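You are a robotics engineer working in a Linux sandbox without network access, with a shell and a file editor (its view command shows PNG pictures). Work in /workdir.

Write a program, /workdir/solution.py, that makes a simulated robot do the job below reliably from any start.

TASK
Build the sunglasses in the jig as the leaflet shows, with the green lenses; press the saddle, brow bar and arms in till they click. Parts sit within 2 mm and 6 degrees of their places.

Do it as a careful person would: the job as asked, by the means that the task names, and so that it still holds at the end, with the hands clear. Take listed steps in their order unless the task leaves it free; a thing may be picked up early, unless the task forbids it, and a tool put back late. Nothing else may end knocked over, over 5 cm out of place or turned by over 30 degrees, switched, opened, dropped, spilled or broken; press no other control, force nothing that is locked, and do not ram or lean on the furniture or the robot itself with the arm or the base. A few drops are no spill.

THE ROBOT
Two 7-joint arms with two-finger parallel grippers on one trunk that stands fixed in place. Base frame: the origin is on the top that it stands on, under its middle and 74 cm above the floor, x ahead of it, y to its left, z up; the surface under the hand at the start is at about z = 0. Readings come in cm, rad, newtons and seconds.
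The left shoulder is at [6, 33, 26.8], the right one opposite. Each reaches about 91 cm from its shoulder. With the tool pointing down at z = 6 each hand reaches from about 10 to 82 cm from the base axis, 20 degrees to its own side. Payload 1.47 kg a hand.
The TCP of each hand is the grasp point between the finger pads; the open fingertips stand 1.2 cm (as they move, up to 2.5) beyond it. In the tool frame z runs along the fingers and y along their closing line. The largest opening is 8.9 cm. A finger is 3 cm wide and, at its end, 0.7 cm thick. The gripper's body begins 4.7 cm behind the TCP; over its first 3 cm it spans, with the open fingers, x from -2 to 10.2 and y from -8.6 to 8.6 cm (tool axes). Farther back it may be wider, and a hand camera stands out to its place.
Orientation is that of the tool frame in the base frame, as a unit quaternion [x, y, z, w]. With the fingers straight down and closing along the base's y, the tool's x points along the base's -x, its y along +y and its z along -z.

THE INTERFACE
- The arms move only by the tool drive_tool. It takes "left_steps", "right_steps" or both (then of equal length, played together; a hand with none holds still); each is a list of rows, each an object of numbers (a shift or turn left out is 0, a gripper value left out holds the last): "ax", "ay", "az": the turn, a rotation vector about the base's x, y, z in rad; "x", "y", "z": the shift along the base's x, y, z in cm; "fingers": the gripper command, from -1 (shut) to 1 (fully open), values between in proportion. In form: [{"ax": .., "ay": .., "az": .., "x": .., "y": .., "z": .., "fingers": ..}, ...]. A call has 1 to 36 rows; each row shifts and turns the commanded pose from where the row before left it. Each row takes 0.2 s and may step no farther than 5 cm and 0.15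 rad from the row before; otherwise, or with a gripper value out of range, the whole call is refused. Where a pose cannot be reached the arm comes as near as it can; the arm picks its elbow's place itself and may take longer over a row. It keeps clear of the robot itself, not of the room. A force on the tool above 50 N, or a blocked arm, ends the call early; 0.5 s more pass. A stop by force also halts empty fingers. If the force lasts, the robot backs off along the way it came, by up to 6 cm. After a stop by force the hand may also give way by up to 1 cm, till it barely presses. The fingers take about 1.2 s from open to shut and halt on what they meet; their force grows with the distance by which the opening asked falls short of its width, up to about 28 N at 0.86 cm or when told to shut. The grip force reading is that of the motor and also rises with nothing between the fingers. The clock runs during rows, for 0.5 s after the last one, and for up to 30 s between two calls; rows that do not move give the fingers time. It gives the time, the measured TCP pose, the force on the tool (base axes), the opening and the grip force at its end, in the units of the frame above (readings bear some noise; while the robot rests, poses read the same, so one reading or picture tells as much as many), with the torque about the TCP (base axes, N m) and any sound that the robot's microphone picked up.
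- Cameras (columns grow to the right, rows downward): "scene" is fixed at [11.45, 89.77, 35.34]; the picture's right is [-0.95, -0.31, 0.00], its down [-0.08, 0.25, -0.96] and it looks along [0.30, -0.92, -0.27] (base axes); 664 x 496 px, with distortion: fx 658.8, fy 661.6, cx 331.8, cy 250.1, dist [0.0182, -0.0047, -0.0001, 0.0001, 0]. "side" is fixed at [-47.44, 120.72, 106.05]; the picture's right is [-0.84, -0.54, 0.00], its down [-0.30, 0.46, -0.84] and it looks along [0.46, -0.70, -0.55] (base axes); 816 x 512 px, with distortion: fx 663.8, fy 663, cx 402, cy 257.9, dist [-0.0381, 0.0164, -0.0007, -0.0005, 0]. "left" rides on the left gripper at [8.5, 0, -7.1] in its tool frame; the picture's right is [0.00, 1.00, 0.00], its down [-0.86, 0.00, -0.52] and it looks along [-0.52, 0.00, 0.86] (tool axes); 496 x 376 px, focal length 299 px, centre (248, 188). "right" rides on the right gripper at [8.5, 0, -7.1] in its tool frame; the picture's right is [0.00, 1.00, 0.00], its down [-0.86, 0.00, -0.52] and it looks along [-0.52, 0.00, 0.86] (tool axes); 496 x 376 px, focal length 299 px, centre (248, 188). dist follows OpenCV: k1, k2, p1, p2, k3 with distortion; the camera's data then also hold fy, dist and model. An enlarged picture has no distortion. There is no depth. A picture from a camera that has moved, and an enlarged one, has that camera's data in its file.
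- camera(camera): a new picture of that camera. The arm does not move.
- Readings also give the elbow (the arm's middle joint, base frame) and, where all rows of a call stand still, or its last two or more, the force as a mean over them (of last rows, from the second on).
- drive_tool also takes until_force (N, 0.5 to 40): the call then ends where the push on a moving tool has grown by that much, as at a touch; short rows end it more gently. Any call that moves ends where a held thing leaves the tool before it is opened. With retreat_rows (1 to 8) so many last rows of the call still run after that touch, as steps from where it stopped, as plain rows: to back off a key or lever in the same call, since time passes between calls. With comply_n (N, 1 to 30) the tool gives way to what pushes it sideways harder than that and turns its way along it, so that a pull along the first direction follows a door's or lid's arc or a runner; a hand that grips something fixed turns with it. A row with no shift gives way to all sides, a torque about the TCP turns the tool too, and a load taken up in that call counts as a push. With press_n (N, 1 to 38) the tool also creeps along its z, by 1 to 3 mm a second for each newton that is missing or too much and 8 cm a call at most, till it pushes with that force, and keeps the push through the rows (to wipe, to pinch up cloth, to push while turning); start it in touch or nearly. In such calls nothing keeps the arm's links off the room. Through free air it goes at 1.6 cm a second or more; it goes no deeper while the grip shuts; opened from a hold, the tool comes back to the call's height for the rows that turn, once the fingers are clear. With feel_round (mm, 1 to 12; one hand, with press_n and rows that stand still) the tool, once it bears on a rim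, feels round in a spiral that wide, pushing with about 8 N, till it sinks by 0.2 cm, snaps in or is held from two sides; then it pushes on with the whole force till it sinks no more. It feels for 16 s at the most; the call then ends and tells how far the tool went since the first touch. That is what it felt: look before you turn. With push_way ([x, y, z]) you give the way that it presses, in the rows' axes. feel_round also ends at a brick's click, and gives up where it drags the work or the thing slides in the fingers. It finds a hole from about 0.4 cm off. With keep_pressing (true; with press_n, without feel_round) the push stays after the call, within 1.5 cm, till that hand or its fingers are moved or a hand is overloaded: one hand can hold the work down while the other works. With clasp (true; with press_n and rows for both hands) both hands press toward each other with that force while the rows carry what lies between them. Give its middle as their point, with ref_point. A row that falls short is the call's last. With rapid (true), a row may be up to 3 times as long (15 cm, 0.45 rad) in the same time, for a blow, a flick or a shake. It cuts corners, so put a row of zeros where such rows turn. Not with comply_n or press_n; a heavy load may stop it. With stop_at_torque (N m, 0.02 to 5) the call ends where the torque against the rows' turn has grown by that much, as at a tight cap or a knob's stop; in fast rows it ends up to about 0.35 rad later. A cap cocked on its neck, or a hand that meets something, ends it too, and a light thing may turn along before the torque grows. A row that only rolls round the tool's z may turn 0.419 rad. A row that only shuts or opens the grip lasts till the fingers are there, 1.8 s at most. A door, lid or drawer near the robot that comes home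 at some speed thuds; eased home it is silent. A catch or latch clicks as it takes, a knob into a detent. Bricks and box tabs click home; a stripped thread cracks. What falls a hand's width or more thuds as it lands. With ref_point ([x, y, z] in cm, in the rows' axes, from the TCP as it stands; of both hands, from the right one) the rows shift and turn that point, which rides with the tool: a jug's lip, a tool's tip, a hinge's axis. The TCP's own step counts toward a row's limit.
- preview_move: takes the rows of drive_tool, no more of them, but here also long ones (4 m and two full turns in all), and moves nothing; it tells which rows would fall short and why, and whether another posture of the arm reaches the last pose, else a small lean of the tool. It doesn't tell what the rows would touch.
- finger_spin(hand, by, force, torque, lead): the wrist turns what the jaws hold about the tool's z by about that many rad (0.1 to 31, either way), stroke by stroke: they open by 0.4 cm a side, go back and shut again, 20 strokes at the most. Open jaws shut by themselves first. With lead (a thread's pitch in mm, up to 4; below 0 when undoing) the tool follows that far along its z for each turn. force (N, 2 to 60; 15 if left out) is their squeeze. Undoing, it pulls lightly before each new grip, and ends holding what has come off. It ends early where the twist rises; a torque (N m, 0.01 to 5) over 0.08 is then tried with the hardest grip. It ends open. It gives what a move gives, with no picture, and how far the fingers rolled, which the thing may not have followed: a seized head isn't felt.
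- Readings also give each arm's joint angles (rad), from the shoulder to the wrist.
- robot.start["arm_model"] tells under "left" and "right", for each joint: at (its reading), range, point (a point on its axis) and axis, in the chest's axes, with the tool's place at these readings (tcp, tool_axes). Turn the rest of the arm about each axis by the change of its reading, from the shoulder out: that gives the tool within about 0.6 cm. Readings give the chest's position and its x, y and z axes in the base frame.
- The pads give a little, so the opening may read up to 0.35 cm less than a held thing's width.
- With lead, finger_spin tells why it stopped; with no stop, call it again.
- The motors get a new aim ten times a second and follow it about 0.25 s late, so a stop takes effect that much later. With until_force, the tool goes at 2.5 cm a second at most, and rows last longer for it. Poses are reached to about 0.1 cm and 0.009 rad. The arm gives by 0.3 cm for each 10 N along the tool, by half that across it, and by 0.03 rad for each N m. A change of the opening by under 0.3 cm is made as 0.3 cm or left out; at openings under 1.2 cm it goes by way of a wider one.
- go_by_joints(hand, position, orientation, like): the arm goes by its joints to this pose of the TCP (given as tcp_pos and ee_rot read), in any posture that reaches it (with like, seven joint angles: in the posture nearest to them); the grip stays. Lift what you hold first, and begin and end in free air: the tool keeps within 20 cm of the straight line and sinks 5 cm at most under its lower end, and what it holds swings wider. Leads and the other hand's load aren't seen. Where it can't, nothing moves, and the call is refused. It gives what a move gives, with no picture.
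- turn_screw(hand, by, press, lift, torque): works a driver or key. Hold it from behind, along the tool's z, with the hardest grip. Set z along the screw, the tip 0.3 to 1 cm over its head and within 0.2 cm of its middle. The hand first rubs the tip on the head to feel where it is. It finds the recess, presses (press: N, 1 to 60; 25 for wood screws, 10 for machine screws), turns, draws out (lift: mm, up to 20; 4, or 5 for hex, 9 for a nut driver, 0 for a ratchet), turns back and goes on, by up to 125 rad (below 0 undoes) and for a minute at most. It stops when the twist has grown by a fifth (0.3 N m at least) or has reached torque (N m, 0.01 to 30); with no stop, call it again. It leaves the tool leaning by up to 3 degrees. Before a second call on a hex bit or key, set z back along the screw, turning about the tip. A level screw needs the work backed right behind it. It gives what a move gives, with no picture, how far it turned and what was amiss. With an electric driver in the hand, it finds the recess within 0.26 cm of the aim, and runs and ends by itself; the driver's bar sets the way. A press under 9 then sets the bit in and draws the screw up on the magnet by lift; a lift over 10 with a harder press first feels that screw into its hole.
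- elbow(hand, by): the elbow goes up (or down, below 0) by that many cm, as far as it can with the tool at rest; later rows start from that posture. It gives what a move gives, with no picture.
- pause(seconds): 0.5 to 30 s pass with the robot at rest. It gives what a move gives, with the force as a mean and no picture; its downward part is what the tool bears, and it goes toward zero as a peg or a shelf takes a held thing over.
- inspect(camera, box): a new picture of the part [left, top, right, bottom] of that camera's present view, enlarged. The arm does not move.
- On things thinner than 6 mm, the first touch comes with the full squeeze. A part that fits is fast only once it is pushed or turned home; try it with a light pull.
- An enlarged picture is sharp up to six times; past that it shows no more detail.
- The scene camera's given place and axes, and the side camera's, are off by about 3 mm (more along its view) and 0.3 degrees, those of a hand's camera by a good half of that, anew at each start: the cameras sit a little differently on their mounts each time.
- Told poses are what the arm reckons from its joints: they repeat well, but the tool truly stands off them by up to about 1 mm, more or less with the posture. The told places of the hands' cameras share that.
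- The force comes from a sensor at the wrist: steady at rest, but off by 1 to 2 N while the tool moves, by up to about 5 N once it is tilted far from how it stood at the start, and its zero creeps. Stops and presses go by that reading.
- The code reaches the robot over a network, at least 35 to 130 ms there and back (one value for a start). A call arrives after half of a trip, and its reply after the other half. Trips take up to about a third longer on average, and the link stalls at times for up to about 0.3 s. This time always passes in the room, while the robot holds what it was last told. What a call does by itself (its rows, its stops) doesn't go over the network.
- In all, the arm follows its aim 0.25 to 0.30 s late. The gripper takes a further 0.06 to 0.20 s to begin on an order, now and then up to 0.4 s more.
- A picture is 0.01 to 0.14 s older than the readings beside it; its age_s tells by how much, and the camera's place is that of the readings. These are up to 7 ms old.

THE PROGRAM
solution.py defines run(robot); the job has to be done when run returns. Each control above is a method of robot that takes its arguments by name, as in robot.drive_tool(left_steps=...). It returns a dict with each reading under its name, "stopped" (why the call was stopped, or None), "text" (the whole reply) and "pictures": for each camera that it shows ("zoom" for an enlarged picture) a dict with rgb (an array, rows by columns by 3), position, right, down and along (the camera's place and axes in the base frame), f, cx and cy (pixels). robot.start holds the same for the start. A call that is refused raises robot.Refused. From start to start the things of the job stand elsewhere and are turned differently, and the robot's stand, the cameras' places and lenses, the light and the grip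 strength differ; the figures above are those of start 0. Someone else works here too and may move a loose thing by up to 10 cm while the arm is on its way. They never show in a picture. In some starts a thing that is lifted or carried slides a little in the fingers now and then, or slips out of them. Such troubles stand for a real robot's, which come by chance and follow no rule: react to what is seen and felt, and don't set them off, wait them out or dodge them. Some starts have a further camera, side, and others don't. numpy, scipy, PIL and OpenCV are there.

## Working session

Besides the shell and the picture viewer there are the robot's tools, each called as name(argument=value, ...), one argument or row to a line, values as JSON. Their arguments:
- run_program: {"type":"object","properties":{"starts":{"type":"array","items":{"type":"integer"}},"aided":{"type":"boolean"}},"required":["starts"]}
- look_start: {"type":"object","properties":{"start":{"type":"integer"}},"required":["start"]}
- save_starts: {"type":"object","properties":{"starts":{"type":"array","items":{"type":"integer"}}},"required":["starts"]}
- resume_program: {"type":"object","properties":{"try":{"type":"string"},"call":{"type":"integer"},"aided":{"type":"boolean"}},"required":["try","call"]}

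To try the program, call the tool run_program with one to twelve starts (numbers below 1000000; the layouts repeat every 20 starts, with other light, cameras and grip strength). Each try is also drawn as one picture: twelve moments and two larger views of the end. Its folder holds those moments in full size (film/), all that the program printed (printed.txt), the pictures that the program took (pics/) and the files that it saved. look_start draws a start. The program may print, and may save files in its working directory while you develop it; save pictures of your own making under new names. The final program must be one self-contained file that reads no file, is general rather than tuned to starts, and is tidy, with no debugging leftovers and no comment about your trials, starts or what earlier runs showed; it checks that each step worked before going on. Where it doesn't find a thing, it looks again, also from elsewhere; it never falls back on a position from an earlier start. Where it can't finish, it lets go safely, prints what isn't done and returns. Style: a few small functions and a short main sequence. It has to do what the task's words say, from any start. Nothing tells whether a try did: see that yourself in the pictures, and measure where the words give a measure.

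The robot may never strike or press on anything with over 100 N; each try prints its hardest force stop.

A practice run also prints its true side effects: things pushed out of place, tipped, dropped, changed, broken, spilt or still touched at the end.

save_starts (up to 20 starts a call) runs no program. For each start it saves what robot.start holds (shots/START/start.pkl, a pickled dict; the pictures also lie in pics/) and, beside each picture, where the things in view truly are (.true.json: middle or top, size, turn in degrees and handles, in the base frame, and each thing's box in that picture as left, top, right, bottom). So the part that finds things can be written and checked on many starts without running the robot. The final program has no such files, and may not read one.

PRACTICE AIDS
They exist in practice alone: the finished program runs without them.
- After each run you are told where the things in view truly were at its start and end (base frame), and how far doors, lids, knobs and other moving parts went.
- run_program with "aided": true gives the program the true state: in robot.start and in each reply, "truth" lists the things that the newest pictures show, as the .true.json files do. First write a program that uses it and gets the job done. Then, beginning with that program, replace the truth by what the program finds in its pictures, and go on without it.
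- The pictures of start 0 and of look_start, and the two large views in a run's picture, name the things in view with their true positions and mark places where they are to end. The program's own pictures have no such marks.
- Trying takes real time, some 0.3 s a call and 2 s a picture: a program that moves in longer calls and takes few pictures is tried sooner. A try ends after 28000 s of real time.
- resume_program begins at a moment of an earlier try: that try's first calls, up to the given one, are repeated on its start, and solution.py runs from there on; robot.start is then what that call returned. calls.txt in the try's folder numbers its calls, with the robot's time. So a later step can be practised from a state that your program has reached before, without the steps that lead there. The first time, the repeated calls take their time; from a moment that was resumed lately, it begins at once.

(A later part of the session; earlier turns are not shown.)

```bash
cd /workdir; cat src/c_fit.py src/d_arm.py
```

```text
# ---------------------------------------------------------------- fitting shapes to pictures

class Body:
    """A pose, with the shape that stands there and how far (cm, rad) a fit may take it from the first guess."""

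    def __init__(self, shape, T, give=None):
        self.shape, self.T, self.guess = shape, T, T
        self.give = None if give is None else np.array(give, float)


class View:
    """A picture with its camera, corrected by the mount's error and by the arm's own."""

    def __init__(self, picture, mount):
        self.rgb, self.f = picture["rgb"], picture["f"]
        self.centre = np.array([picture["cx"], picture["cy"]]) - 0.5
        self.told = shift(*picture["position"])
        axes = np.array([picture["right"], picture["down"], picture["along"]]).T
        self.told[:3, :3] = Rotation.from_matrix(axes).as_matrix()
        self.mount, self.slop = mount, Body(None, np.eye(4))
        self.tones = cv2.GaussianBlur(np.sqrt(self.rgb.astype(np.float32) + 8), (0, 0), 0.8)

    @property
    def T(self):
        return self.told @ self.mount.T @ self.slop.T

    def project(self, points):
        q = apply(inv(self.T), points)
        return q[..., :2] / np.maximum(q[..., 2:], 0.1) * self.f + self.centre

    def inside(self, uv, margin=3):
        return (uv >= margin).all(-1) & (uv < np.array(self.rgb.shape[1::-1]) - margin).all(-1)

    def rays(self, uv):
        return unit(np.c_[(np.atleast_2d(uv) - self.centre) / self.f, np.ones(np.size(uv) // 2)]) @ self.T[:3, :3].T


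def sample(image, uv):
    return cv2.remap(image, uv.astype(np.float32), None, cv2.INTER_LINEAR, borderMode=cv2.BORDER_REPLICATE)


class Sighting:
    """The visible edge points of a body in a view, with the picture's edge strength across each."""

    def __init__(self, view, body, scene, reach):
        self.view, self.body = view, body
        eye = view.T[:3, 3]
        points, probes, tangents, out, contour = body.shape.outline(apply(inv(body.T), eye))
        seen = view.inside(view.project(apply(body.T, points)))
        for other in scene:
            if other is body or not getattr(other.shape, "clear", False):
                local = inv(other.T)
                seen[seen] = ~other.shape.hides(apply(local @ body.T, probes[seen]), apply(local, eye))
        self.points, self.contour = points[seen], contour[seen]
        if len(self.points) == 0:
            return
        self.uv = view.project(apply(body.T, self.points))
        along = unit(view.project(apply(body.T, self.points + 0.01 * tangents[seen])) - self.uv)
        self.normal = along[:, ::-1] * [1, -1]
        outward = view.project(apply(body.T, self.points + 0.01 * out[seen])) - self.uv
        self.normal *= np.sign((self.normal * outward).sum(1) + 1e-12)[:, None]
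        self.scale = view.f / np.linalg.norm(apply(body.T, self.points) - eye, axis=1).mean()
        span = int(2.5 * reach * self.scale) + 5
        self.steps = np.arange(-span, span + 1.0)
        line = self.uv[:, None] + self.steps[:, None] * self.normal[:, None]
        side = min(2.0, 0.03 * self.scale) * along[:, None]
        tones = sum(sample(view.tones, line + k * side) for k in (-1, 0, 1)) / 3
        slope = np.linalg.norm(np.gradient(tones, axis=1), axis=2)
        peak = slope >= 0.7 * cv2.dilate(slope, np.ones((1, 7), np.uint8))
        self.strength = np.where(peak, slope ** 2 / (slope + 0.4), 0) * np.clip(slope / 0.12 - 0.5, 0, 1)

    def pull(self, reach):
        """How far (pixels) each point lies from the picture's edge, how much that counts, and its gradient in space."""
        camera = apply(inv(self.view.T) @ self.body.T, self.points)
        now = ((camera[:, :2] / camera[:, 2:] * self.view.f + self.view.centre - self.uv) * self.normal).sum(1)
        width = max(reach * self.scale, 1.0)
        off = self.steps - now[:, None]
        votes = self.strength * np.exp(-0.5 * (off / width) ** 2)
        total = votes.sum(1) + 1e-9
        weight = total / (total + 0.15) * np.where(self.contour, 1.0, 0.5)
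        slope = np.c_[self.normal, -(self.normal * camera[:, :2]).sum(1) / camera[:, 2]] * self.view.f / camera[:, 2:]
        return (votes * off).sum(1) / total, weight, slope, camera


def fit(views, bodies, blockers=(), reaches=(0.2, 0.1, 0.05, 0.025), cameras=()):
    """Move the bodies and camera corrections that have some give till the edges lie on those in the pictures."""
    free = [b for b in (*bodies, *cameras) if b.give is not None]
    column = {id(b): slice(6 * i, 6 * i + 6) for i, b in enumerate(free)}
    for reach in reaches:
        sightings = [Sighting(v, b, (*bodies, *blockers), reach) for v in views for b in bodies]
        sightings = [s for s in sightings if len(s.points)]
        for _ in range(6):
            H = np.diag(np.concatenate([b.give ** -2.0 for b in free]))
            g = -H @ np.concatenate([to_twist(inv(b.guess) @ b.T) for b in free])
            for s in sightings:
                gap, weight, slope, camera = s.pull(reach)
                local = slope @ (inv(s.view.T) @ s.body.T)[:3, :3]
                J = np.zeros((len(gap), len(g)))
                if id(s.body) in column:
                    J[:, column[id(s.body)]] = np.c_[local, np.cross(s.points, local)]
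                for correction in s.view.mount, s.view.slop:
                    if id(correction) in column:
                        J[:, column[id(correction)]] = -np.c_[slope, np.cross(camera, slope)]
                weight = weight / (2.0 + reach * s.scale) ** 2
                H += J.T @ (J * weight[:, None])
                g += J.T @ (gap * weight)
            step = np.linalg.solve(H, g)
            for b in free:
                b.T = b.T @ from_twist(step[column[id(b)]])
    return sightings


# ---------------------------------------------------------------- the arm's joints

class Chain:
    """The arm's kinematics, for many postures at once."""

    def __init__(self, model, chest):
        self.at, self.range = np.array(model["at"]), np.array(model["range"])
        self.points, self.axes = np.array(model["point"]) + chest, unit(np.array(model["axis"]))
        self.tool = shift(*(model["tcp"] + chest))
        self.tool[:3, :3] = Rotation.from_matrix(np.array(model["tool_axes"]).T).as_matrix()
        self.skew = np.cross(np.eye(3), self.axes[:, None])

    def forward(self, q):
        """Tool poses, and a point on each joint's axis with that axis."""
        q = np.atleast_2d(q) - self.at
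        R, p = np.tile(np.eye(3), (len(q), 1, 1)), np.zeros((len(q), 3))
        points, axes = [], []
        for angle, point, axis, K in zip(q.T[..., None, None], self.points, self.axes, self.skew):
            points.append(R @ point + p)
            axes.append(R @ axis)
            R = R @ (np.eye(3) + np.sin(angle) * K + (1 - np.cos(angle)) * K @ K)
            p = points[-1] - R @ point
        T = np.tile(np.eye(4), (len(q), 1, 1))
        T[:, :3, :3], T[:, :3, 3] = R, p
        return T @ self.tool, np.stack(points, 1), np.stack(axes, 1)

    def solve(self, goal, q, rounds=25):
        """The postures nearest to q that reach the goal, and which of them are good."""
        q = np.array(np.atleast_2d(q), float)
        for _ in range(rounds):
            T, points, axes = self.forward(q)
            error = np.c_[(goal[:3, 3] - T[:, :3, 3]) / 30,
                          Rotation.from_matrix(goal[:3, :3] @ T[:, :3, :3].transpose(0, 2, 1)).as_rotvec()]
            if np.abs(error).max() < 1e-3:
                break
            J = np.concatenate([np.cross(axes, T[:, None, :3, 3] - points) / 30, axes], 2)
            step = (J @ np.linalg.solve(J.transpose(0, 2, 1) @ J + 0.002 * np.eye(6), error[..., None]))[..., 0]
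            q += step / np.maximum(1, np.abs(step).max(1, keepdims=True) / 0.6)
        q = (q - self.range.mean(1) + np.pi) % (2 * np.pi) + self.range.mean(1) - np.pi
        return q, (np.abs(error).max(1) < 3e-3) & (self.slack(q) > 0.08)

    def slack(self, q):
        return np.minimum(q - self.range[:, 0], self.range[:, 1] - q).min(1)

    def postures(self, goal):
        """A spread of elbow-up postures that reach the goal."""
        wrist = goal[:3, 3] - 25 * goal[:3, 2] - self.points[0]
        heading = np.arctan2(wrist[1], wrist[0]) * self.axes[0, 2]
        seeds = np.array([[heading - swing, lean, swing, 2.2, roll, 1.0, 0]
                          for swing in (-1.2, -0.6, 0, 0.6, 1.2) for lean in (-0.7, 0.3) for roll in (-1.2, 0, 1.2)])
        T, _, axes = self.forward(seeds)
        seeds[:, 6] = np.arctan2((np.cross(T[:, :3, 0], goal[:3, 0]) * axes[:, 6]).sum(1), T[:, :3, 0] @ goal[:3, 0])
        q, good = self.solve(goal, seeds)
        return q[good]

    def spheres(self, q):
        """Balls round the links from the upper arm to the flange: centres and radii."""
        T, points, axes = self.forward(q)
        shoulder, upper, elbow, wrist, flange = (points[:, i] for i in (1, 2, 3, 4, 6))
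        bend = wrist + axes[:, 4] * ((elbow - wrist) * axes[:, 4]).sum(1, keepdims=True)
        centres = [(shoulder + upper) / 2, upper, elbow, bend, 0.67 * bend + 0.33 * wrist, 0.33 * bend + 0.67 * wrist,
                   wrist, flange - 9 * T[:, :3, 2], flange - 3 * T[:, :3, 2], flange + 3 * T[:, :3, 2]]
        return T, np.stack(centres, 1), np.array([8, 6.5, 8, 7, 5.5, 5.5, 6.5, 6, 5, 5.5])
```

```bash
cd /workdir; cat src/e_hand.py src/f_route.py xp.py
```

```text
# ---------------------------------------------------------------- the hands

class Trouble(Exception):
    """A step did not work out."""


class Hand:
    """One arm with its gripper and camera."""

    def __init__(self, cell, side):
        self.cell, self.side = cell, side
        self.chain = Chain(cell.now["arm_model"][side], np.array(cell.now["chest position"]))
        self.mount = Body(None, np.eye(4), [0.2] * 3 + [0.003] * 3)
        self.aim = self.T
        self.load = None

    @property
    def T(self):
        T = shift(*self.cell.now[self.side + "_tcp_pos"])
        T[:3, :3] = Rotation.from_quat(self.cell.now[self.side + "_ee_rot"]).as_matrix()
        return T

    @property
    def joints(self):
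        return np.array(self.cell.now[self.side + "_joint angles"])

    @property
    def width(self):
        return self.cell.now[self.side + "_width"]

    @property
    def force(self):
        return np.array(self.cell.now[self.side + "_ft_force"])

    def drive(self, poses, width=None, **options):
        """One row to each pose; tells why the call stopped, if it did."""
        rows = []
        for T in poses:
            step = np.r_[T[:3, 3] - self.aim[:3, 3], to_twist(T @ inv(self.aim))[3:]]
            rows.append(dict(zip(("x", "y", "z", "ax", "ay", "az"), map(float, step))))
            if width is not None:
                rows[-1]["fingers"] = float(np.clip(width / 4.435 - 1, -1, 1))
            self.aim = T
        stopped = self.cell.call("drive_tool", **{self.side + "_steps": rows}, **options)["stopped"]
        if stopped or "press_n" in options or "comply_n" in options:
            self.aim = self.T
        return stopped

    def move(self, goal, step=2.5, **options):
        """Go straight to the goal, that many cm a row."""
        way, swing = goal[:3, 3] - self.aim[:3, 3], to_twist(goal @ inv(self.aim))[3:]
        count = int(np.clip(np.ceil(max(np.linalg.norm(way) / step, np.linalg.norm(swing) / 0.12)), 1, 36))
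        poses = [from_twist(np.r_[0, 0, 0, swing * k / count]) @ self.aim for k in range(1, count + 1)]
        for k, T in enumerate(poses, 1):
            T[:3, 3] = self.aim[:3, 3] + way * k / count
        return self.drive(poses, **options)

    def grip(self, width):
        self.drive([self.aim], width)

    def rest(self):
        """Stand still for a moment, for a steady force reading."""
        self.drive([self.aim] * 2)
        return self.force

    def jump(self, goal, q):
        quaternion = Rotation.from_matrix(goal[:3, :3]).as_quat()
        stopped = self.cell.call("go_by_joints", hand=self.side, position=goal[:3, 3].tolist(),
                                 orientation=quaternion.tolist(), like=q.tolist())["stopped"]
        self.aim = self.T if stopped else goal
        return stopped

    def picture(self):
        return View(self.cell.robot.camera(camera=self.side)["pictures"][self.side], self.mount)

    def zoom(self, points, margin=0.6):
        """An enlarged picture that takes in the points."""
        camera = apply(inv(self.T @ CAMERA @ self.mount.T), points)
        uv = camera[:, :2] / camera[:, 2:] * 298.8 + [248, 188]
        half = np.ptp(uv, axis=0) / 2 + margin * 298.8 / camera[:, 2].min()
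        half = np.array([248, 188]) * np.clip((half / [248, 188]).max(), 1 / 6, 1)
        middle = np.clip((uv.min(0) + uv.max(0)) / 2, half, [496, 376] - half)
        frame = [int(round(v)) for v in (*(middle - half), *(middle + half))]
        return View(self.cell.robot.inspect(camera=self.side, box=frame)["pictures"]["zoom"], self.mount)


def viewpoint(target, distance, heading, pitch, lift=0):
    """The tool pose whose camera sees the target along this heading and pitch, lift degrees off its axis, away from the fingers."""
    eye = apply(shift(*target) @ turn("z", heading) @ turn("y", pitch), [-distance, 0, 0])
    return shift(*eye) @ turn("z", heading) @ turn("y", pitch - lift - 58.77) @ DOWN @ shift(*-CAMERA[:3, 3])


# ---------------------------------------------------------------- getting about

TRAVEL_HEIGHT = 7.0


def balls(hand, q):
    """Balls round the arm, the hand and its load in these postures; the first five lie on the upper arm and forearm."""
    T, centres, radii = hand.chain.spheres(q)
    y, tip = hand.width / 2, finger_reach(hand.width)
    local = [(0, 0, -10, 5.8), (8.9, 0, -8.4, 2.8), (-4.5, 0, -10, 2.8)]
    local += [ball for s in (1, -1) for ball in ((0, s * (y + 0.3), tip - 1.4, 1.9), (0, s * (y + 1), tip - 4, 2), (0, s * (3 + 0.8 * y), -6, 2.8))]
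    if hand.load:
        local += [(*p, 0.6) for p in apply(hand.load.T, hand.load.shape.hull)]
    local = np.array(local)
    return np.concatenate([centres, local[:, :3] @ T[:, :3, :3].transpose(0, 2, 1) + T[:, None, :3, 3]], 1), np.r_[radii, local[:, 3]]


def room_gap(hand, q, floor=TRAVEL_HEIGHT, other_q=None):
    """For each posture, what is left (cm) beyond the needed distance from the room and from the rest of the robot."""
    cell, other = hand.cell, hand.other
    centres, radii = balls(hand, q)
    x, y, z = centres.transpose(2, 0, 1)
    gaps = [y - radii - cell.right_wall - 3, cell.far_wall - x - radii - 2, np.hypot(x, y) - radii - np.where(z < 22, 9, 6), 3 * (z - radii - floor)]
    if cell.leaflet:
        gaps.append(cell.leaflet.shape.distance(apply(inv(cell.leaflet.T), centres.reshape(-1, 3))).reshape(x.shape) - radii - 1.5)
    for shoulder in hand.chain.points[0], other.chain.points[0]:
        gaps.append((np.linalg.norm([x - shoulder[0], y - shoulder[1], np.maximum(z - shoulder[2] - 3, 0)], axis=0) - radii - 7)[:, 6:])
    if other_q is not False:
        theirs, their_radii = balls(other, other.joints if other_q is None else other_q)
        apart = np.linalg.norm(centres[:, :, None] - theirs[0], axis=3) - radii[:, None] - their_radii
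        gaps.append((apart - np.where(np.maximum(radii[:, None], their_radii) > 4, 2.5, 0.5)).min(2))
    return np.min([gap.min(1) for gap in gaps], axis=0)


def awkwardness(hand, q, gap):
    near_limits = np.maximum(0.4 - hand.chain.slack(q), 0)
    wrist = np.maximum(0.45 - q[:, 5], 0)
    return 0.5 * np.abs(q[:, 2]) + 8 * near_limits + 6 * wrist + 0.4 * np.maximum(4 - gap, 0)


def choose_posture(hand, goal, then=(), **room):
    """The best posture at the goal from which straight moves also reach the later poses: its cost and joints, or None."""
    q = later = hand.chain.postures(goal)
    if len(q) == 0:
        return None
    gap = room_gap(hand, q, **room)
    cost, good = awkwardness(hand, q, gap), gap > 0
    for T in then:
        before = later
        later, reached = hand.chain.solve(T, before)
        gap = room_gap(hand, later, **{**room, "floor": -9})
        good &= reached & (gap > 0) & (np.abs(later - before).max(1) < 1.0)
        cost = np.maximum(cost, awkwardness(hand, later, gap))
    if not good.any():
        return None
    best = np.argmin(np.where(good, cost + 0.1 * np.abs(q - hand.joints).sum(1), np.inf))
    return cost[best], q[best]


def leg_is_free(hand, a, b):
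    """Whether the joints can go straight from one posture to the other."""
    s = np.linspace(0, 1, int(8 + 10 * np.abs(b - a).max()))[:, None]
    q = a + s * (b - a)
    p = hand.chain.forward(q)[0][:, :3, 3]
    if np.linalg.norm(p - (p[0] + s * (p[-1] - p[0])), axis=1).max() > 16 or p[:, 2].min() < min(p[0, 2], p[-1, 2]) - 3.5:
        return False
    gap = room_gap(hand, q)
    return gap.min() > min(0, gap[0] - 0.3, gap[-1] - 0.3)


def routes(hand, goal):
    """Lists of postures that lead freely to the goal posture, short ones first."""
    start, rng = hand.joints, np.random.default_rng(0)

    def raised(q):
        return q + 0.7 * (np.array([q[0], -0.35, q[2], 2.05, 0, 1.4, q[6]]) - q)

    options = [[], [raised((start + goal) / 2)], [raised(start)], [raised(goal)], [raised(start), raised(goal)]]
    for k in range(300):
        options.append([raised(start + s * (goal - start)) + rng.normal(0, 0.15 + k / 600, 7) for s in np.sort(rng.random(1 + k % 2))])
    for stops in options:
        path = [start, *stops, goal]
        if all(hand.chain.slack(q[None])[0] > 0.1 for q in stops) and all(leg_is_free(hand, a, b) for a, b in zip(path, path[1:])):
            yield stops


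def travel(hand, goal, q=None, then=()):
    """Go through free air to the goal, in a posture that keeps the whole arm clear."""
    if q is None:
        choice = choose_posture(hand, goal, then)
        if choice is None:
            raise Trouble(f"the {hand.side} hand cannot reach a pose")
        q = choice[1]
    for attempt in range(4):
        stops = next(itertools.islice(routes(hand, q), attempt, None), None)
        if stops is None:
            break
        try:
            for T, posture in [(hand.chain.forward(stop)[0][0], stop) for stop in stops] + [(goal, q)]:
                if hand.jump(T, posture):
                    raise Trouble(f"the {hand.side} arm was stopped on its way")
            return
        except hand.cell.robot.Refused:
            continue
    raise Trouble(f"the {hand.side} arm found no way")
# experiment base
import pickle,glob,re
for f in sorted(glob.glob('/workdir/src/[a-f]_*.py')): exec(compile(open(f).read(),f,'exec'))
from vis import draw,sheet
np.set_printoptions(precision=3,suppress=True,linewidth=170)
class X:
    def __init__(s,robot):
        s.robot=robot; s.now=dict(robot.start)
        s.now.setdefault('arm_model',pickle.load(open('/workdir/shots/0/start.pkl','rb'))['arm_model'])
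        s.L,s.R=Hand(s,'left'),Hand(s,'right')
        s.L.other,s.R.other=s.R,s.L; s.right_wall=-59.5; s.far_wall=75; s.leaflet=Body(LEAFLET,shift(53.3,.5,0))
        s.R.mount.T=s.R.mount.guess=from_twist(np.array([-0.021,0.062,0.194,0.002,-0.003,0.001]))
        s.L.mount.T=s.L.mount.guess=from_twist(np.array([0.153,-0.179,-0.15,-0.002,0,0.002]))
    def call(s,name,**a):
        s.now=getattr(s.robot,name)(**a)
        extra=[l for l in s.now['text'].split('\n') if not re.match(r'(left|right|chest|time|hardest|stops so)',l)]
        if extra: print('   >>',' | '.join(extra)[:230])
        return s.now
    def go(s,h,T,then=()): travel(h,T,then=then)
    def keep(s,v,name,h=None):
        d=dict(rgb=v.rgb,f=v.f,cx=v.centre[0]+.5,cy=v.centre[1]+.5,position=v.told[:3,3],right=v.told[:3,0],down=v.told[:3,1],along=v.told[:3,2],TL=s.L.T,TR=s.R.T,wl=s.L.width,wr=s.R.width)
        pickle.dump(d,open(name+'.pkl','wb')); cv2.imwrite(name+'.png',v.rgb[...,::-1]); return v
def around(p,r): return np.array(p)+r*np.r_[np.eye(3),-np.eye(3)]
def grasp(x,z,w,lean=0,flip=False):
    "fingers closing along the part's y; tip middle at (x,0,z)"
    return shift(x,0,z)@turn('y',lean)@turn('z',180 if flip else 0)@DOWN@shift(0,0,-finger_reach(w))
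JT=shift(35.92,.49,0)@turn('z',-90)
def fingers(h): return Body(Shape(finger_prisms(h.width),.3),h.T)
def tw(T):
    v=to_twist(T); return np.r_[v[:3],np.degrees(v[3:])]
def descend(x,h,goal,step=.1,limit=6,base=None):
    "small steps, print force"
    f0=h.rest().copy()
    while True:
        d=goal[:3,3]-h.aim[:3,3]; n=np.linalg.norm(d)
        if n<1e-3: return
        h.drive([shift(*d*min(1,step/n))@h.aim]*1+[shift(*d*min(1,step/n))@h.aim]*2)
        print('  z %.2f'%h.T[2,3],'err',tw(inv(shift(*h.aim[:3,3]))@h.T@inv(shift(*-h.aim[:3,3])@h.aim)),'F',h.force-f0,x.now[h.side+'_wrist_torque'])
        if np.linalg.norm(h.force-f0)>limit: return
FT=JT@shift(0,-6,1.82)
def hover(x,h,shape,G,seat,up,name,back=0,others=(),pts=None,rounds=2,m=(3,1.5),give=(.3,.1,.3,.02,.05,.02)):
    "seat: pose in the frame's axes"
    for k in range(rounds):
        J=Body(JIG,JT,[.05]*3+[.003]*3); F=Body(FRONT,FT,[.05]*3+[.003]*3)
        H=Body(shape,h.T@inv(G),give)
        P=np.r_[apply(H.T,shape.hull if pts is None else pts),apply(FT@seat,shape.hull if pts is None else pts)]
        V=[h.zoom(P,m[0]),h.other.zoom(P,m[1])]
        for i,v in enumerate(V): v.slop.give=np.array([.05]*3+[.002]*3); x.keep(v,f'{name}_{k}_{i}')
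        bl=[fingers(h),fingers(h.other)]+[Body(s,FT@T) for s,T in others]
        fit(V,[H],bl+[J,F],reaches=(.2,.1))
        fit(V,[H,J,F],bl,cameras=[v.slop for v in V],reaches=(.06,.04,.025))
        sheet([draw(v,[H,J,F],bl,k=1.5) for v in V],2,f'{name}.png')
        want=F.T@shift(y=back,z=up)@seat; print(name,'off',tw(inv(want)@H.T),'inhand',tw(inv(H.T)@h.T@inv(G)),'frame',tw(inv(FT)@F.T))
        goal=want@inv(H.T)@h.T
        if k<rounds-1: h.move(goal)
    return goal
def settle(h,goal,n=6):
    for k in range(n):
        e=tw(inv(goal)@h.T); print('  settle',e)
        if np.abs(e[:2]).max()<.025 and np.abs(e[3:]).max()<.1: break
        aim=goal@from_twist(to_twist(inv(h.T)@h.aim)*.5) if k else goal
        h.drive([aim@shift(z=-.3)@turn('xyz',[1,1,1]),aim,aim])
LENS.clear=False
LSEAT=[shift(3.425,0,.39),turn('z',180)@shift(3.425,0,.39)]
def support(S,body,reach=.015):
    w=[s.pull(reach)[1][s.contour] for s in S if s.body is body]
    return np.concatenate(w).mean()
PL=shift(38,28,28)@turn('z',270)@DOWN; PR=shift(38,-28,28)@turn('z',-90)@DOWN
SG=shift(0,.55,.15)@turn('x',-55)@turn('z',90)@DOWN@shift(0,0,-finger_reach(.9))
SSEAT=shift(0,0,3.41)
```

```bash
cd /workdir; cat vis.py meas.py mont.py show.py tr.py collect.py t_arm.py solution.py; ls runs; ls runs/020_start42; cat shots/0/*.json 2>/dev/null | head -0; ls shots/0 shots/0/pics
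```

```text
import pickle,glob
for f in sorted(glob.glob('/workdir/src/[a-d]_*.py')): exec(compile(open(f).read(),f,'exec'))
def load(n,run='004_start0'): return pickle.load(open(f'/workdir/runs/{run}/{n}.pkl','rb'))
def draw(view,bodies,blockers=(),k=2,flip=True):
    im=cv2.resize(view.rgb[...,::-1],None,fx=k,fy=k,interpolation=cv2.INTER_CUBIC)
    for b in bodies:
        s=Sighting(view,b,(*bodies,*blockers),0.02)
        if not len(s.points): continue
        for uv,n,c in zip(s.uv,s.normal,s.contour):
            t=n[::-1]*[1,-1]; p=(uv+.5)*k-.5
            cv2.line(im,tuple(np.round((p-2*t)*16).astype(int)),tuple(np.round((p+2*t)*16).astype(int)),(0,255,0) if c else (255,255,0),1,cv2.LINE_AA,4)
    return im[::-1,::-1].copy() if flip else im
def sheet(ims,cols,out='/workdir/v/a.png'):
    H=max(i.shape[0] for i in ims); W=max(i.shape[1] for i in ims)
    m=np.zeros(((len(ims)+cols-1)//cols*H,cols*W,3),np.uint8)
    for k,i in enumerate(ims): m[k//cols*H:k//cols*H+i.shape[0],k%cols*W:k%cols*W+i.shape[1]]=i
    cv2.imwrite(out,m)
def tune(make,p,views,bodies,target,cameras=(),blockers=(),sig=0.1,reaches=(0.06,0.04,0.03,0.02,0.02),fixed=()):
    """fit shape parameters p (dict) of make(p) jointly with poses; target: bodies that have this shape"""
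    keys=[k for k in p if k not in fixed]; p0=dict(p)
    from scipy.spatial import cKDTree
    for reach in reaches:
        sh=make(p)
        for b in target: b.shape=sh
        alt=[make({**p,k:p[k]+0.004}) for k in keys]
        free=[b for b in (*bodies,*cameras) if b.give is not None]; col={id(b):slice(6*i,6*i+6) for i,b in enumerate(free)}; n0=6*len(free)
        S=[s for s in (Sighting(v,b,(*bodies,*blockers),reach) for v in views for b in getattr(v,'only',bodies)) if len(s.points)]
        for s in S:
            s.D=None
            if s.body in target:
                eye=apply(inv(s.body.T),s.view.T[:3,3]); D=[]
                o=sh.outline(eye); _,j=cKDTree(o[0]).query(s.points); tg=o[2][j]
                for a in alt:
                    q=a.outline(eye); d,i=cKDTree(np.c_[q[0],q[2]*.5]).query(np.c_[s.points,tg*.5]); dd=q[0][i]-s.points
                    dd-=tg*(dd*tg).sum(1)[:,None]; dd[np.linalg.norm(dd,axis=1)>0.012]=0
                    D.append(dd/0.004)
                s.D=np.array(D); s.base=s.points.copy()
        dp=np.zeros(len(keys))
        for it in range(8):
            H=np.diag(np.concatenate([b.give**-2. for b in free]+[np.full(len(keys),sig**-2.)]))
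            g=-H@np.concatenate([to_twist(inv(b.guess)@b.T) for b in free]+[np.array([p[k]-p0[k] for k in keys])+dp])
            for s in S:
                if s.D is not None: s.points=s.base+np.einsum('k,knj->nj',dp,s.D)
                gap,w,slope,cam=s.pull(reach); local=slope@(inv(s.view.T)@s.body.T)[:3,:3]
                J=np.zeros((len(gap),len(g)))
                if id(s.body) in col: J[:,col[id(s.body)]]=np.c_[local,np.cross(s.points,local)]
                for c in s.view.mount,s.view.slop:
                    if id(c) in col: J[:,col[id(c)]]=-np.c_[slope,np.cross(cam,slope)]
                if s.D is not None: J[:,n0:]=np.einsum('knj,nj->nk',s.D,local)
                w=w/(2+reach*s.scale)**2; H+=J.T@(J*w[:,None]); g+=J.T@(gap*w)
            st=np.linalg.solve(H,g); dp+=st[n0:]
            for b in free: b.T=b.T@from_twist(st[col[id(b)]])
        for k,d in zip(keys,dp): p[k]+=d
    sd=np.sqrt(np.diag(np.linalg.inv(H)))[n0:]
    for b in target: b.shape=make(p)
    print(' '.join(f'{k}={p[k]:.3f}'+('?' if s>0.03 else '') for k,s in zip(keys,sd)))
    return p
np.set_printoptions(precision=3,suppress=True,linewidth=160)
import pickle,numpy as np,cv2
from scipy.spatial.transform import Rotation as Rot
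def load(n,run='004_start0'): return pickle.load(open(f'/workdir/runs/{run}/{n}.pkl','rb'))
def ray(p,u,v):
    u=495-u%496; v=375-v%376
    d=p['along']+p['right']*(u+.5-p['cx'])/p['f']+p['down']*(v+.5-p['cy'])/p['f']
    return p['position'],d/np.linalg.norm(d)
def tri(obs,run='004_start0'):
    A=np.zeros((3,3));b=np.zeros(3);L=[]
    for n,u,v in obs:
        c,d=ray(load(n,run),u,v); M=np.eye(3)-np.outer(d,d);A+=M;b+=M@c;L.append((M,c))
    x=np.linalg.solve(A,b)
    return x,max(np.linalg.norm(M@(x-c)) for M,c in L)
def proj(p,P):
    q=(P-p['position'])@np.array([p['right'],p['down'],p['along']]).T
    return q[...,:2]/q[...,2:]*p['f']+[p['cx']-.5,p['cy']-.5]
def rect(p,O,U,V,ur,vr,res=100,step=0.5):
    u=np.arange(ur[0],ur[1],1/res); v=np.arange(vr[1],vr[0],-1/res)
    P=np.array(O)+u[None,:,None]*np.array(U)+v[:,None,None]*np.array(V)
    m=proj(p,P).astype('f4'); im=cv2.remap(p['rgb'],m[...,0],m[...,1],cv2.INTER_CUBIC)[...,::-1].copy()
    ov=im.copy()
    for a in np.arange(np.ceil(ur[0]/step)*step,ur[1],step):
        x=int(round((a-ur[0])*res)); cv2.line(ov,(x,0),(x,im.shape[0]),(255,255,0),1); cv2.putText(im,f'{a:.1f}',(x+1,10),0,.35,(0,0,255),1);cv2.putText(ov,f'{a:.1f}',(x+1,10),0,.35,(0,0,255),1)
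    for a in np.arange(np.ceil(vr[0]/step)*step,vr[1],step):
        y=int(round((vr[1]-a)*res)); cv2.line(ov,(0,y),(im.shape[1],y),(255,255,0),1); cv2.putText(im,f'{a:.1f}',(0,y-1),0,.35,(0,0,255),1);cv2.putText(ov,f'{a:.1f}',(0,y-1),0,.35,(0,0,255),1)
    return cv2.addWeighted(im,.7,ov,.3,0)
import sys,cv2,numpy as np
def mont(out,cols,files,scale=1,flip=False):
    ims=[]
    for f in files:
        im=cv2.imread(f)
        if flip: im=im[::-1,::-1].copy()
        im=cv2.resize(im,None,fx=scale,fy=scale,interpolation=cv2.INTER_CUBIC if scale>1 else cv2.INTER_AREA)
        cv2.putText(im,f.split('/')[-1][:-4],(4,16),0,0.55,(0,0,255),2); ims.append(im)
    H=max(i.shape[0] for i in ims); W=max(i.shape[1] for i in ims)
    rows=(len(ims)+cols-1)//cols
    m=np.zeros((rows*H,cols*W,3),np.uint8)
    for k,i in enumerate(ims): m[k//cols*H:k//cols*H+i.shape[0],k%cols*W:k%cols*W+i.shape[1]]=i
    cv2.imwrite(out,m)
if __name__=='__main__':
    mont('/workdir/v/a.png',int(sys.argv[1]),sys.argv[4:],float(sys.argv[2]),sys.argv[3]=='f')
import cv2,numpy as np,sys
r=sys.argv[1]; rows=[]; cur=[]
for n in sys.argv[2:]:
    im=cv2.imread(f'runs/{r}/{n}.png')
    if im.shape[1]<600: im=cv2.resize(im[::-1,::-1],None,fx=1.5,fy=1.5,interpolation=cv2.INTER_CUBIC)
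    cur.append(im)
    if sum(i.shape[1] for i in cur)>1400: rows.append(np.hstack(cur)); cur=[]
if cur: rows.append(np.hstack(cur))
W=max(r.shape[1] for r in rows)
m=np.vstack([np.pad(r,((0,0),(0,W-r.shape[1]),(0,0))) for r in rows])
cv2.imwrite('v/a.png',cv2.resize(m,None,fx=.8,fy=.8,interpolation=cv2.INTER_AREA))
import json,glob
def truth(s):
    T={}
    for f in glob.glob(f'/workdir/shots/{s%20}/pics/*.true.json'):
        for t in json.load(open(f))['things']:
            T[(t['name'],tuple(t['centre']))]=t
    return [T[k] for k in sorted(T)]
import sys; sys.path.insert(0,'/workdir')
from xp import *
from tr import truth
def layout(robot):
    import os; return int(os.getcwd().split('start')[-1])%20
def run(robot):
    x=X(robot); L,R=x.L,x.R; s=layout(robot)
    for h in L,R: h.mount.T=h.mount.guess=np.eye(4)
    T={t['name']:t for t in truth(s)}; c=lambda n:np.array(T[n]['centre'])
    j=c('frame jig'); x.right_wall=j[1]-60; x.far_wall=j[0]+39
    x.leaflet=Body(LEAFLET,shift(*c('sunglasses leaflet')[:2])@turn('z',T['sunglasses leaflet']['yaw']+90)@shift(-9.65))
    pickle.dump(dict(layout=s),open('info.pkl','wb')); bad=[]
    park={h:viewpoint([36,y,0],51,0,72) for h,y in ((L,22),(R,-20))}
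    for h in L,R: x.go(h,park[h])
    for h in L,R: x.keep(h.picture(),'survey_'+h.side)
    def look(h,name,p,r,views,d=21):
        for k,hds in enumerate(views):
            for hd,pt in hds:
                try: x.go(h,viewpoint(p,d,hd,pt,8))
                except Trouble: continue
                x.keep(h.zoom(around(p,r),.5),f'{name}{k}'); break
            else: bad.append(name+str(k))
    for h,sg in (L,-1),(R,1):
        look(h,'jig_'+h.side,j,12,[[(0,60),(0,70)],[(sg*90,55),(sg*90,65)],[(180,60),(180,70),(sg*150,70)]],27)
        two=[[(0,60),(0,70),(20,75)],[(sg*90,55),(sg*90,65),(-sg*90,60)]]
        look(h,'board_'+h.side,c(h.side+' sunglasses parts board'),14,two,32)
        if h is L:
            look(h,'front',c('frame front'),8,two); look(h,'saddle',c('nose saddle'),2.5,two)
        else:
            for i,t in enumerate([t for t in truth(s) if t['name']=='green lens']): look(h,f'lens{i}_',t['centre'],3,[[(180,45),(180,55),(150,55)]])
        x.go(h,park[h])
    print(s,bad)
from vis import *
import sys
def sph(ch,q):
    T,p,a=ch.forward(q); p,a,T=p[0],a[0],T[0]
    shoulder,upper,elbow,wrist,flange=p[1],p[2],p[3],p[4],p[6]
    bend=wrist+a[4]*((elbow-wrist)@a[4])
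    mix=lambda u,v,s:u+s*(v-u)
    return [(shoulder,7),(shoulder+7*a[1],6.5),(mix(shoulder,upper,.35)+4.5*a[1],6),(mix(shoulder,upper,.65),5.5),(elbow,6.5),(elbow+7.5*a[3],5.5),
      (mix(bend,wrist,.15)+5.5*a[3],5.5),(mix(bend,wrist,.4),5),(mix(bend,wrist,.6),5),(mix(bend,wrist,.8)+4*a[5],5),(wrist+5.5*a[5],5),(wrist,5.5),(flange-9*T[:3,2],5.5),(flange-3*T[:3,2],5),(flange+3*T[:3,2],5.5)]
ims=[]
for s in map(int,sys.argv[1:]):
    d=pickle.load(open(f'shots/{s}/start.pkl','rb'))
    if 'side' not in d['pictures']: print('no side',s); continue
    v=View(d['pictures']['side'],Body(None,np.eye(4))); im=cv2.resize(v.rgb[...,::-1],None,fx=1.5,fy=1.5); U=[]
    for side,col in (('left',(0,0,255)),('right',(255,0,0))):
        ch=Chain(d['arm_model'][side],np.array(d['chest position']))
        for c,r in sph(ch,np.array(d[side+'_joint angles'])):
            uv=(v.project(c)+.5)*1.5; U.append(uv); cv2.circle(im,tuple(uv.astype(int)),int(1.5*r*v.f/apply(inv(v.T),c)[2]),col,1,cv2.LINE_AA)
    c=np.mean(U,0).astype(int); x0,y0=max(c[0]-250,0),max(c[1]-200,0); ims.append(im[y0:y0+450,x0:x0+500])
sheet(ims[:6],3)
print(d['arm_model']['right']['axis'],d['arm_model']['right']['at'])
import sys; sys.path.insert(0,'/workdir')
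from xp import *
def run(robot):
    x=X(robot); L,R=x.L,x.R
    x.right_wall=5.5-60; x.far_wall=70; x.leaflet=Body(LEAFLET,shift(48,8.3))
    T=viewpoint([28.3,-24.6,2.1],32,0,60,8); c,q=choose_posture(R,T); print('from',R.joints,'to',q,next(routes(R,q)))
    s=np.linspace(0,1,8)[:,None]; Q=R.joints+s*(q-R.joints); print(room_gap(R,Q))
    try: x.go(R,T)
    except Trouble as e: print(e)
    print(R.joints,x.now['right_elbow'],tw(R.T)); C,r=balls(R,R.joints); print(np.c_[C[0],r][:10])
    for n in 'scene','side','left':
        try: cv2.imwrite(n+'.png',robot.camera(camera=n)['pictures'][n]['rgb'][...,::-1])
        except Exception as e: print(e)
002_start0
003_start0
004_start0
005_start0
006_start0
007_start0
008_start0
009_start0
010_start0
011_start0
012_start0
013_start0
014_start0
015_start0
016_start0
017_start0
018_start0
019_start20
019_start21
019_start22
019_start23
019_start24
019_start25
019_start26
019_start27
019_start28
019_start29
020_start42
020_start44
020_start45
020_start47
020_start48
020_start50
020_start51
020_start52
020_start55
020_start56
020_start57
020_start59
021_start45
board_left0.pkl
board_left0.png
board_left1.pkl
board_left1.png
board_right0.pkl
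board_right0.png
board_right1.pkl
board_right1.png
calls.txt
film
film.png
front0.pkl
front0.png
front1.pkl
front1.png
info.pkl
jig_left0.pkl
jig_left0.png
jig_left1.pkl
jig_left1.png
jig_left2.pkl
jig_left2.png
jig_right0.pkl
jig_right0.png
jig_right1.pkl
jig_right1.png
jig_right2.pkl
jig_right2.png
lens0_0.pkl
lens0_0.png
lens1_0.pkl
lens1_0.png
pics
printed.txt
saddle0.pkl
saddle0.png
saddle1.pkl
saddle1.png
solution.py
survey_left.pkl
survey_left.png
survey_right.pkl
survey_right.png
shots/0:
pics
start.pkl

shots/0/pics:
000_left.json
000_left.png
000_left.true.json
000_right.json
000_right.png
000_right.true.json
000_scene.json
000_scene.png
000_scene.true.json
000_side.json
000_side.png
000_side.true.json
```

View /workdir/start0/pics/000_side.png

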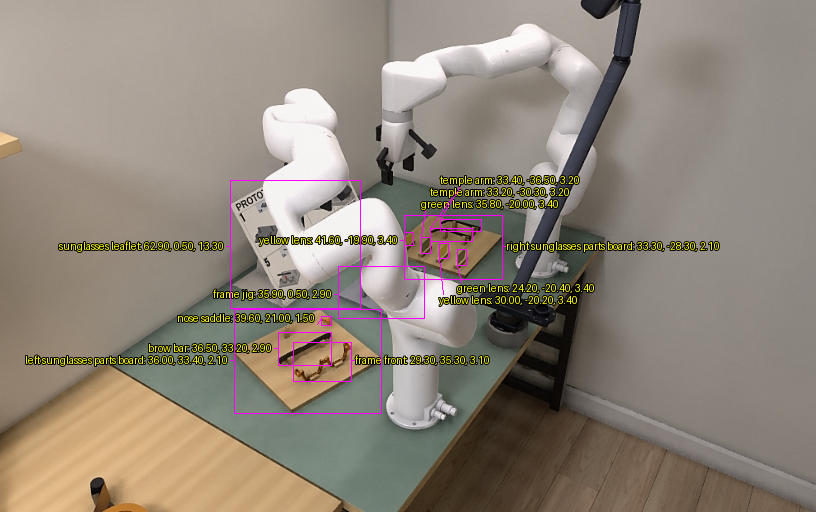

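```bash
cd /workdir; sed -i 's/shoulder+7\*a\[1\]/shoulder-7*a[1]/; s/+4.5\*a\[1\]/-4.5*a[1]/; s/elbow+7.5\*a\[3\]/elbow-7.5*a[3]/; s/+5.5\*a\[3\]/-5.5*a[3]/' t_arm.py; python t_arm.py 0 1 2 3 4 5 6 7 8 9 10 11 12; ls runs/021_start45 runs/021_start45/pics; cat runs/021_start45/printed.txt
```

```text
[[0.0, 0.0, 1.0], [-0.9664, -0.257, 0.0], [0.1435, -0.5395, 0.8297], [-0.2689, 0.7855, 0.5573], [0.8595, 0.4569, -0.2292], [-0.4701, 0.8826, -0.0038], [0.0026, -0.0029, -1.0]] [1.83068, -0.59236, -1.51285, 1.88949, -0.61348, 1.33867, -2.65307]
runs/021_start45:
calls.txt
film
film.png
left.png
pics
printed.txt
scene.png
side.png
solution.py

runs/021_start45/pics:
035_zoom.json
035_zoom.png
038_scene.json
038_scene.png
039_side.json
039_side.png
040_left.json
040_left.png
from [0.841 0.122 0.042 1.958 0.094 1.14  0.843] to [ 0.368 -1.298  0.137  2.864  0.085  1.465 -2.734] []
[2.808 6.416 6.679 3.836 1.931 1.002 1.012 0.53 ]
   >> the right forearm leant on something, up to 59 N | stopped (right hand): the arm was blocked; the commanded pose is now the measured one
the right arm was stopped on its way
[ 0.489 -0.899  0.12   2.611  0.087  1.368 -1.731] [-11.71, -41.7, 49.09] [ 25.52  -18.2    27.59   73.982 161.659   3.735]
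[[ -4.123 -38.386  35.941   8.   ]
 [-14.246 -43.773  45.063   6.5  ]
 [-11.676 -41.692  49.137   8.   ]
 [-11.112 -40.492  56.772   7.   ]
 [ -1.578 -34.644  55.149   5.5  ]
 [  8.245 -28.62   53.477   5.5  ]
 [ 17.779 -22.773  51.854   6.5  ]
 [ 24.282 -18.776  51.598   6.   ]
 [ 24.606 -18.631  45.609   5.   ]
 [ 24.93  -18.486  39.619   5.5  ]]
```

View /workdir/v/a.png

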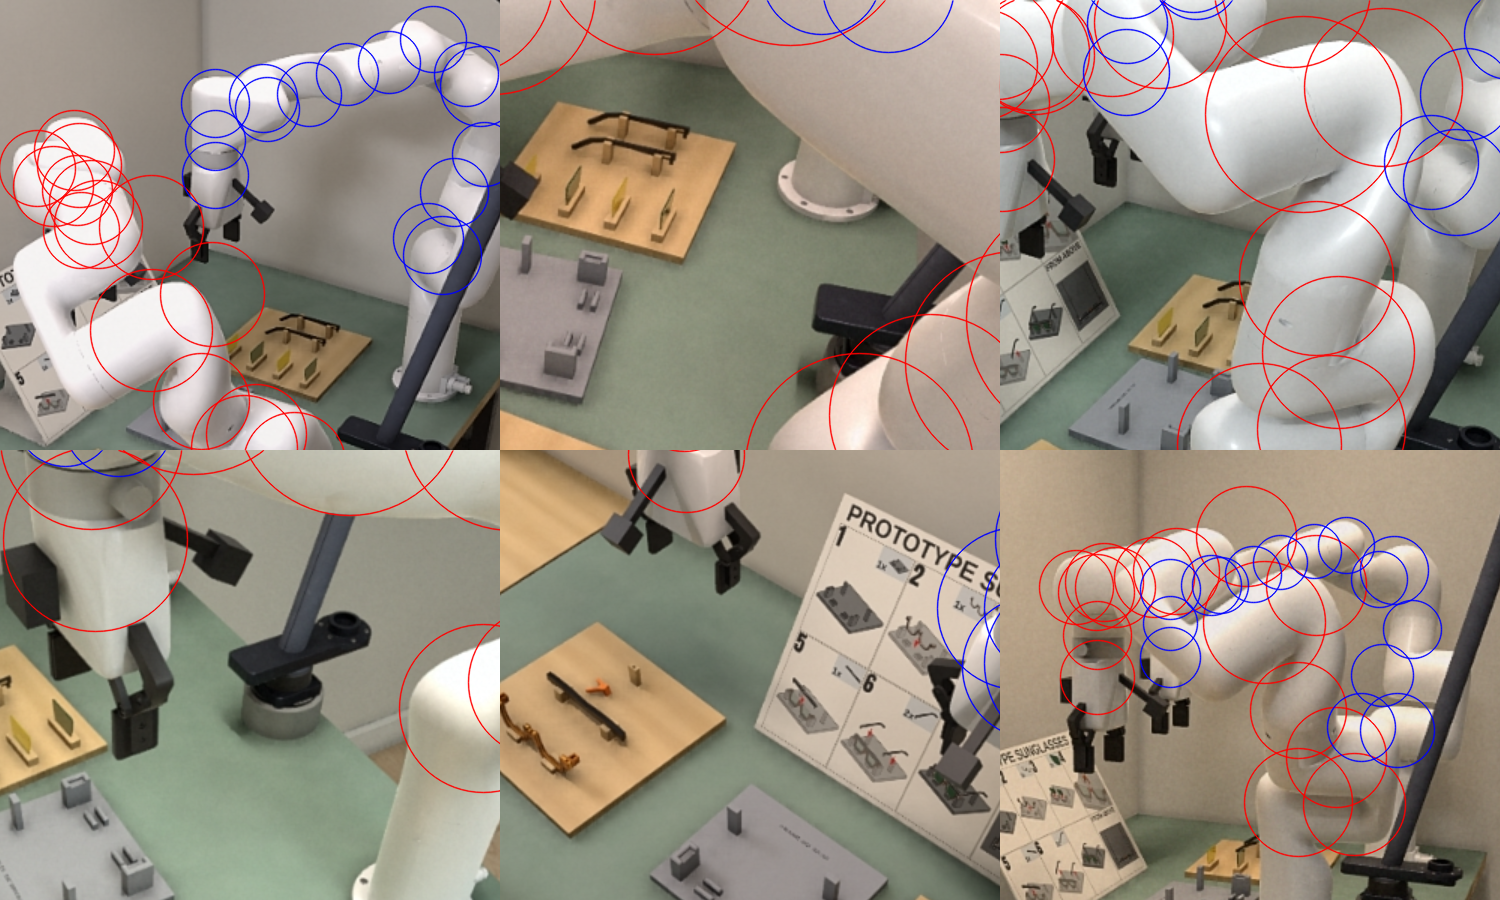

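```bash
cd /workdir; sed -i 's/shoulder-7\*a\[1\]/shoulder+7*a[1]/; s/-4.5\*a\[1\]/+4.5*a[1]/; s/elbow-7.5\*a\[3\]/elbow+7.5*a[3]/; s/-5.5\*a\[3\]/+5.5*a[3]/' t_arm.py; python t_arm.py 0 1 2 3 4 5 6 7 8 9 10 11 12; cp v/a.png v/b.png; python mont.py 2 1 n runs/021_start45/side.png runs/021_start45/scene.png runs/021_start45/left.png; cat runs/021_start45/pics/039_side.json; cat runs/021_start45/calls.txt | tail -8
```

```text
[[0.0, 0.0, 1.0], [-0.9664, -0.257, 0.0], [0.1435, -0.5395, 0.8297], [-0.2689, 0.7855, 0.5573], [0.8595, 0.4569, -0.2292], [-0.4701, 0.8826, -0.0038], [0.0026, -0.0029, -1.0]] [1.83068, -0.59236, -1.51285, 1.88949, -0.61348, 1.33867, -2.65307]
{"position": [-81.95, 207.21, 64.96], "right": [-0.868, -0.4965, 0.0], "down": [-0.1043, 0.1824, -0.9777], "along": [0.4854, -0.8487, -0.2101], "f": 663.8, "cx": 402.0, "cy": 257.9, "fy": 663.0, "dist": [-0.0381, 0.0164, -0.0007, -0.0005, 0], "model": "radial", "age_s": 0.092}24 50.3 s go_by_joints
25 50.4 s inspect
26 52.9 s go_by_joints
27 53.0 s inspect
28 58.0 s go_by_joints
29 58.2 s camera
30 58.3 s camera
31 58.5 s camera
```

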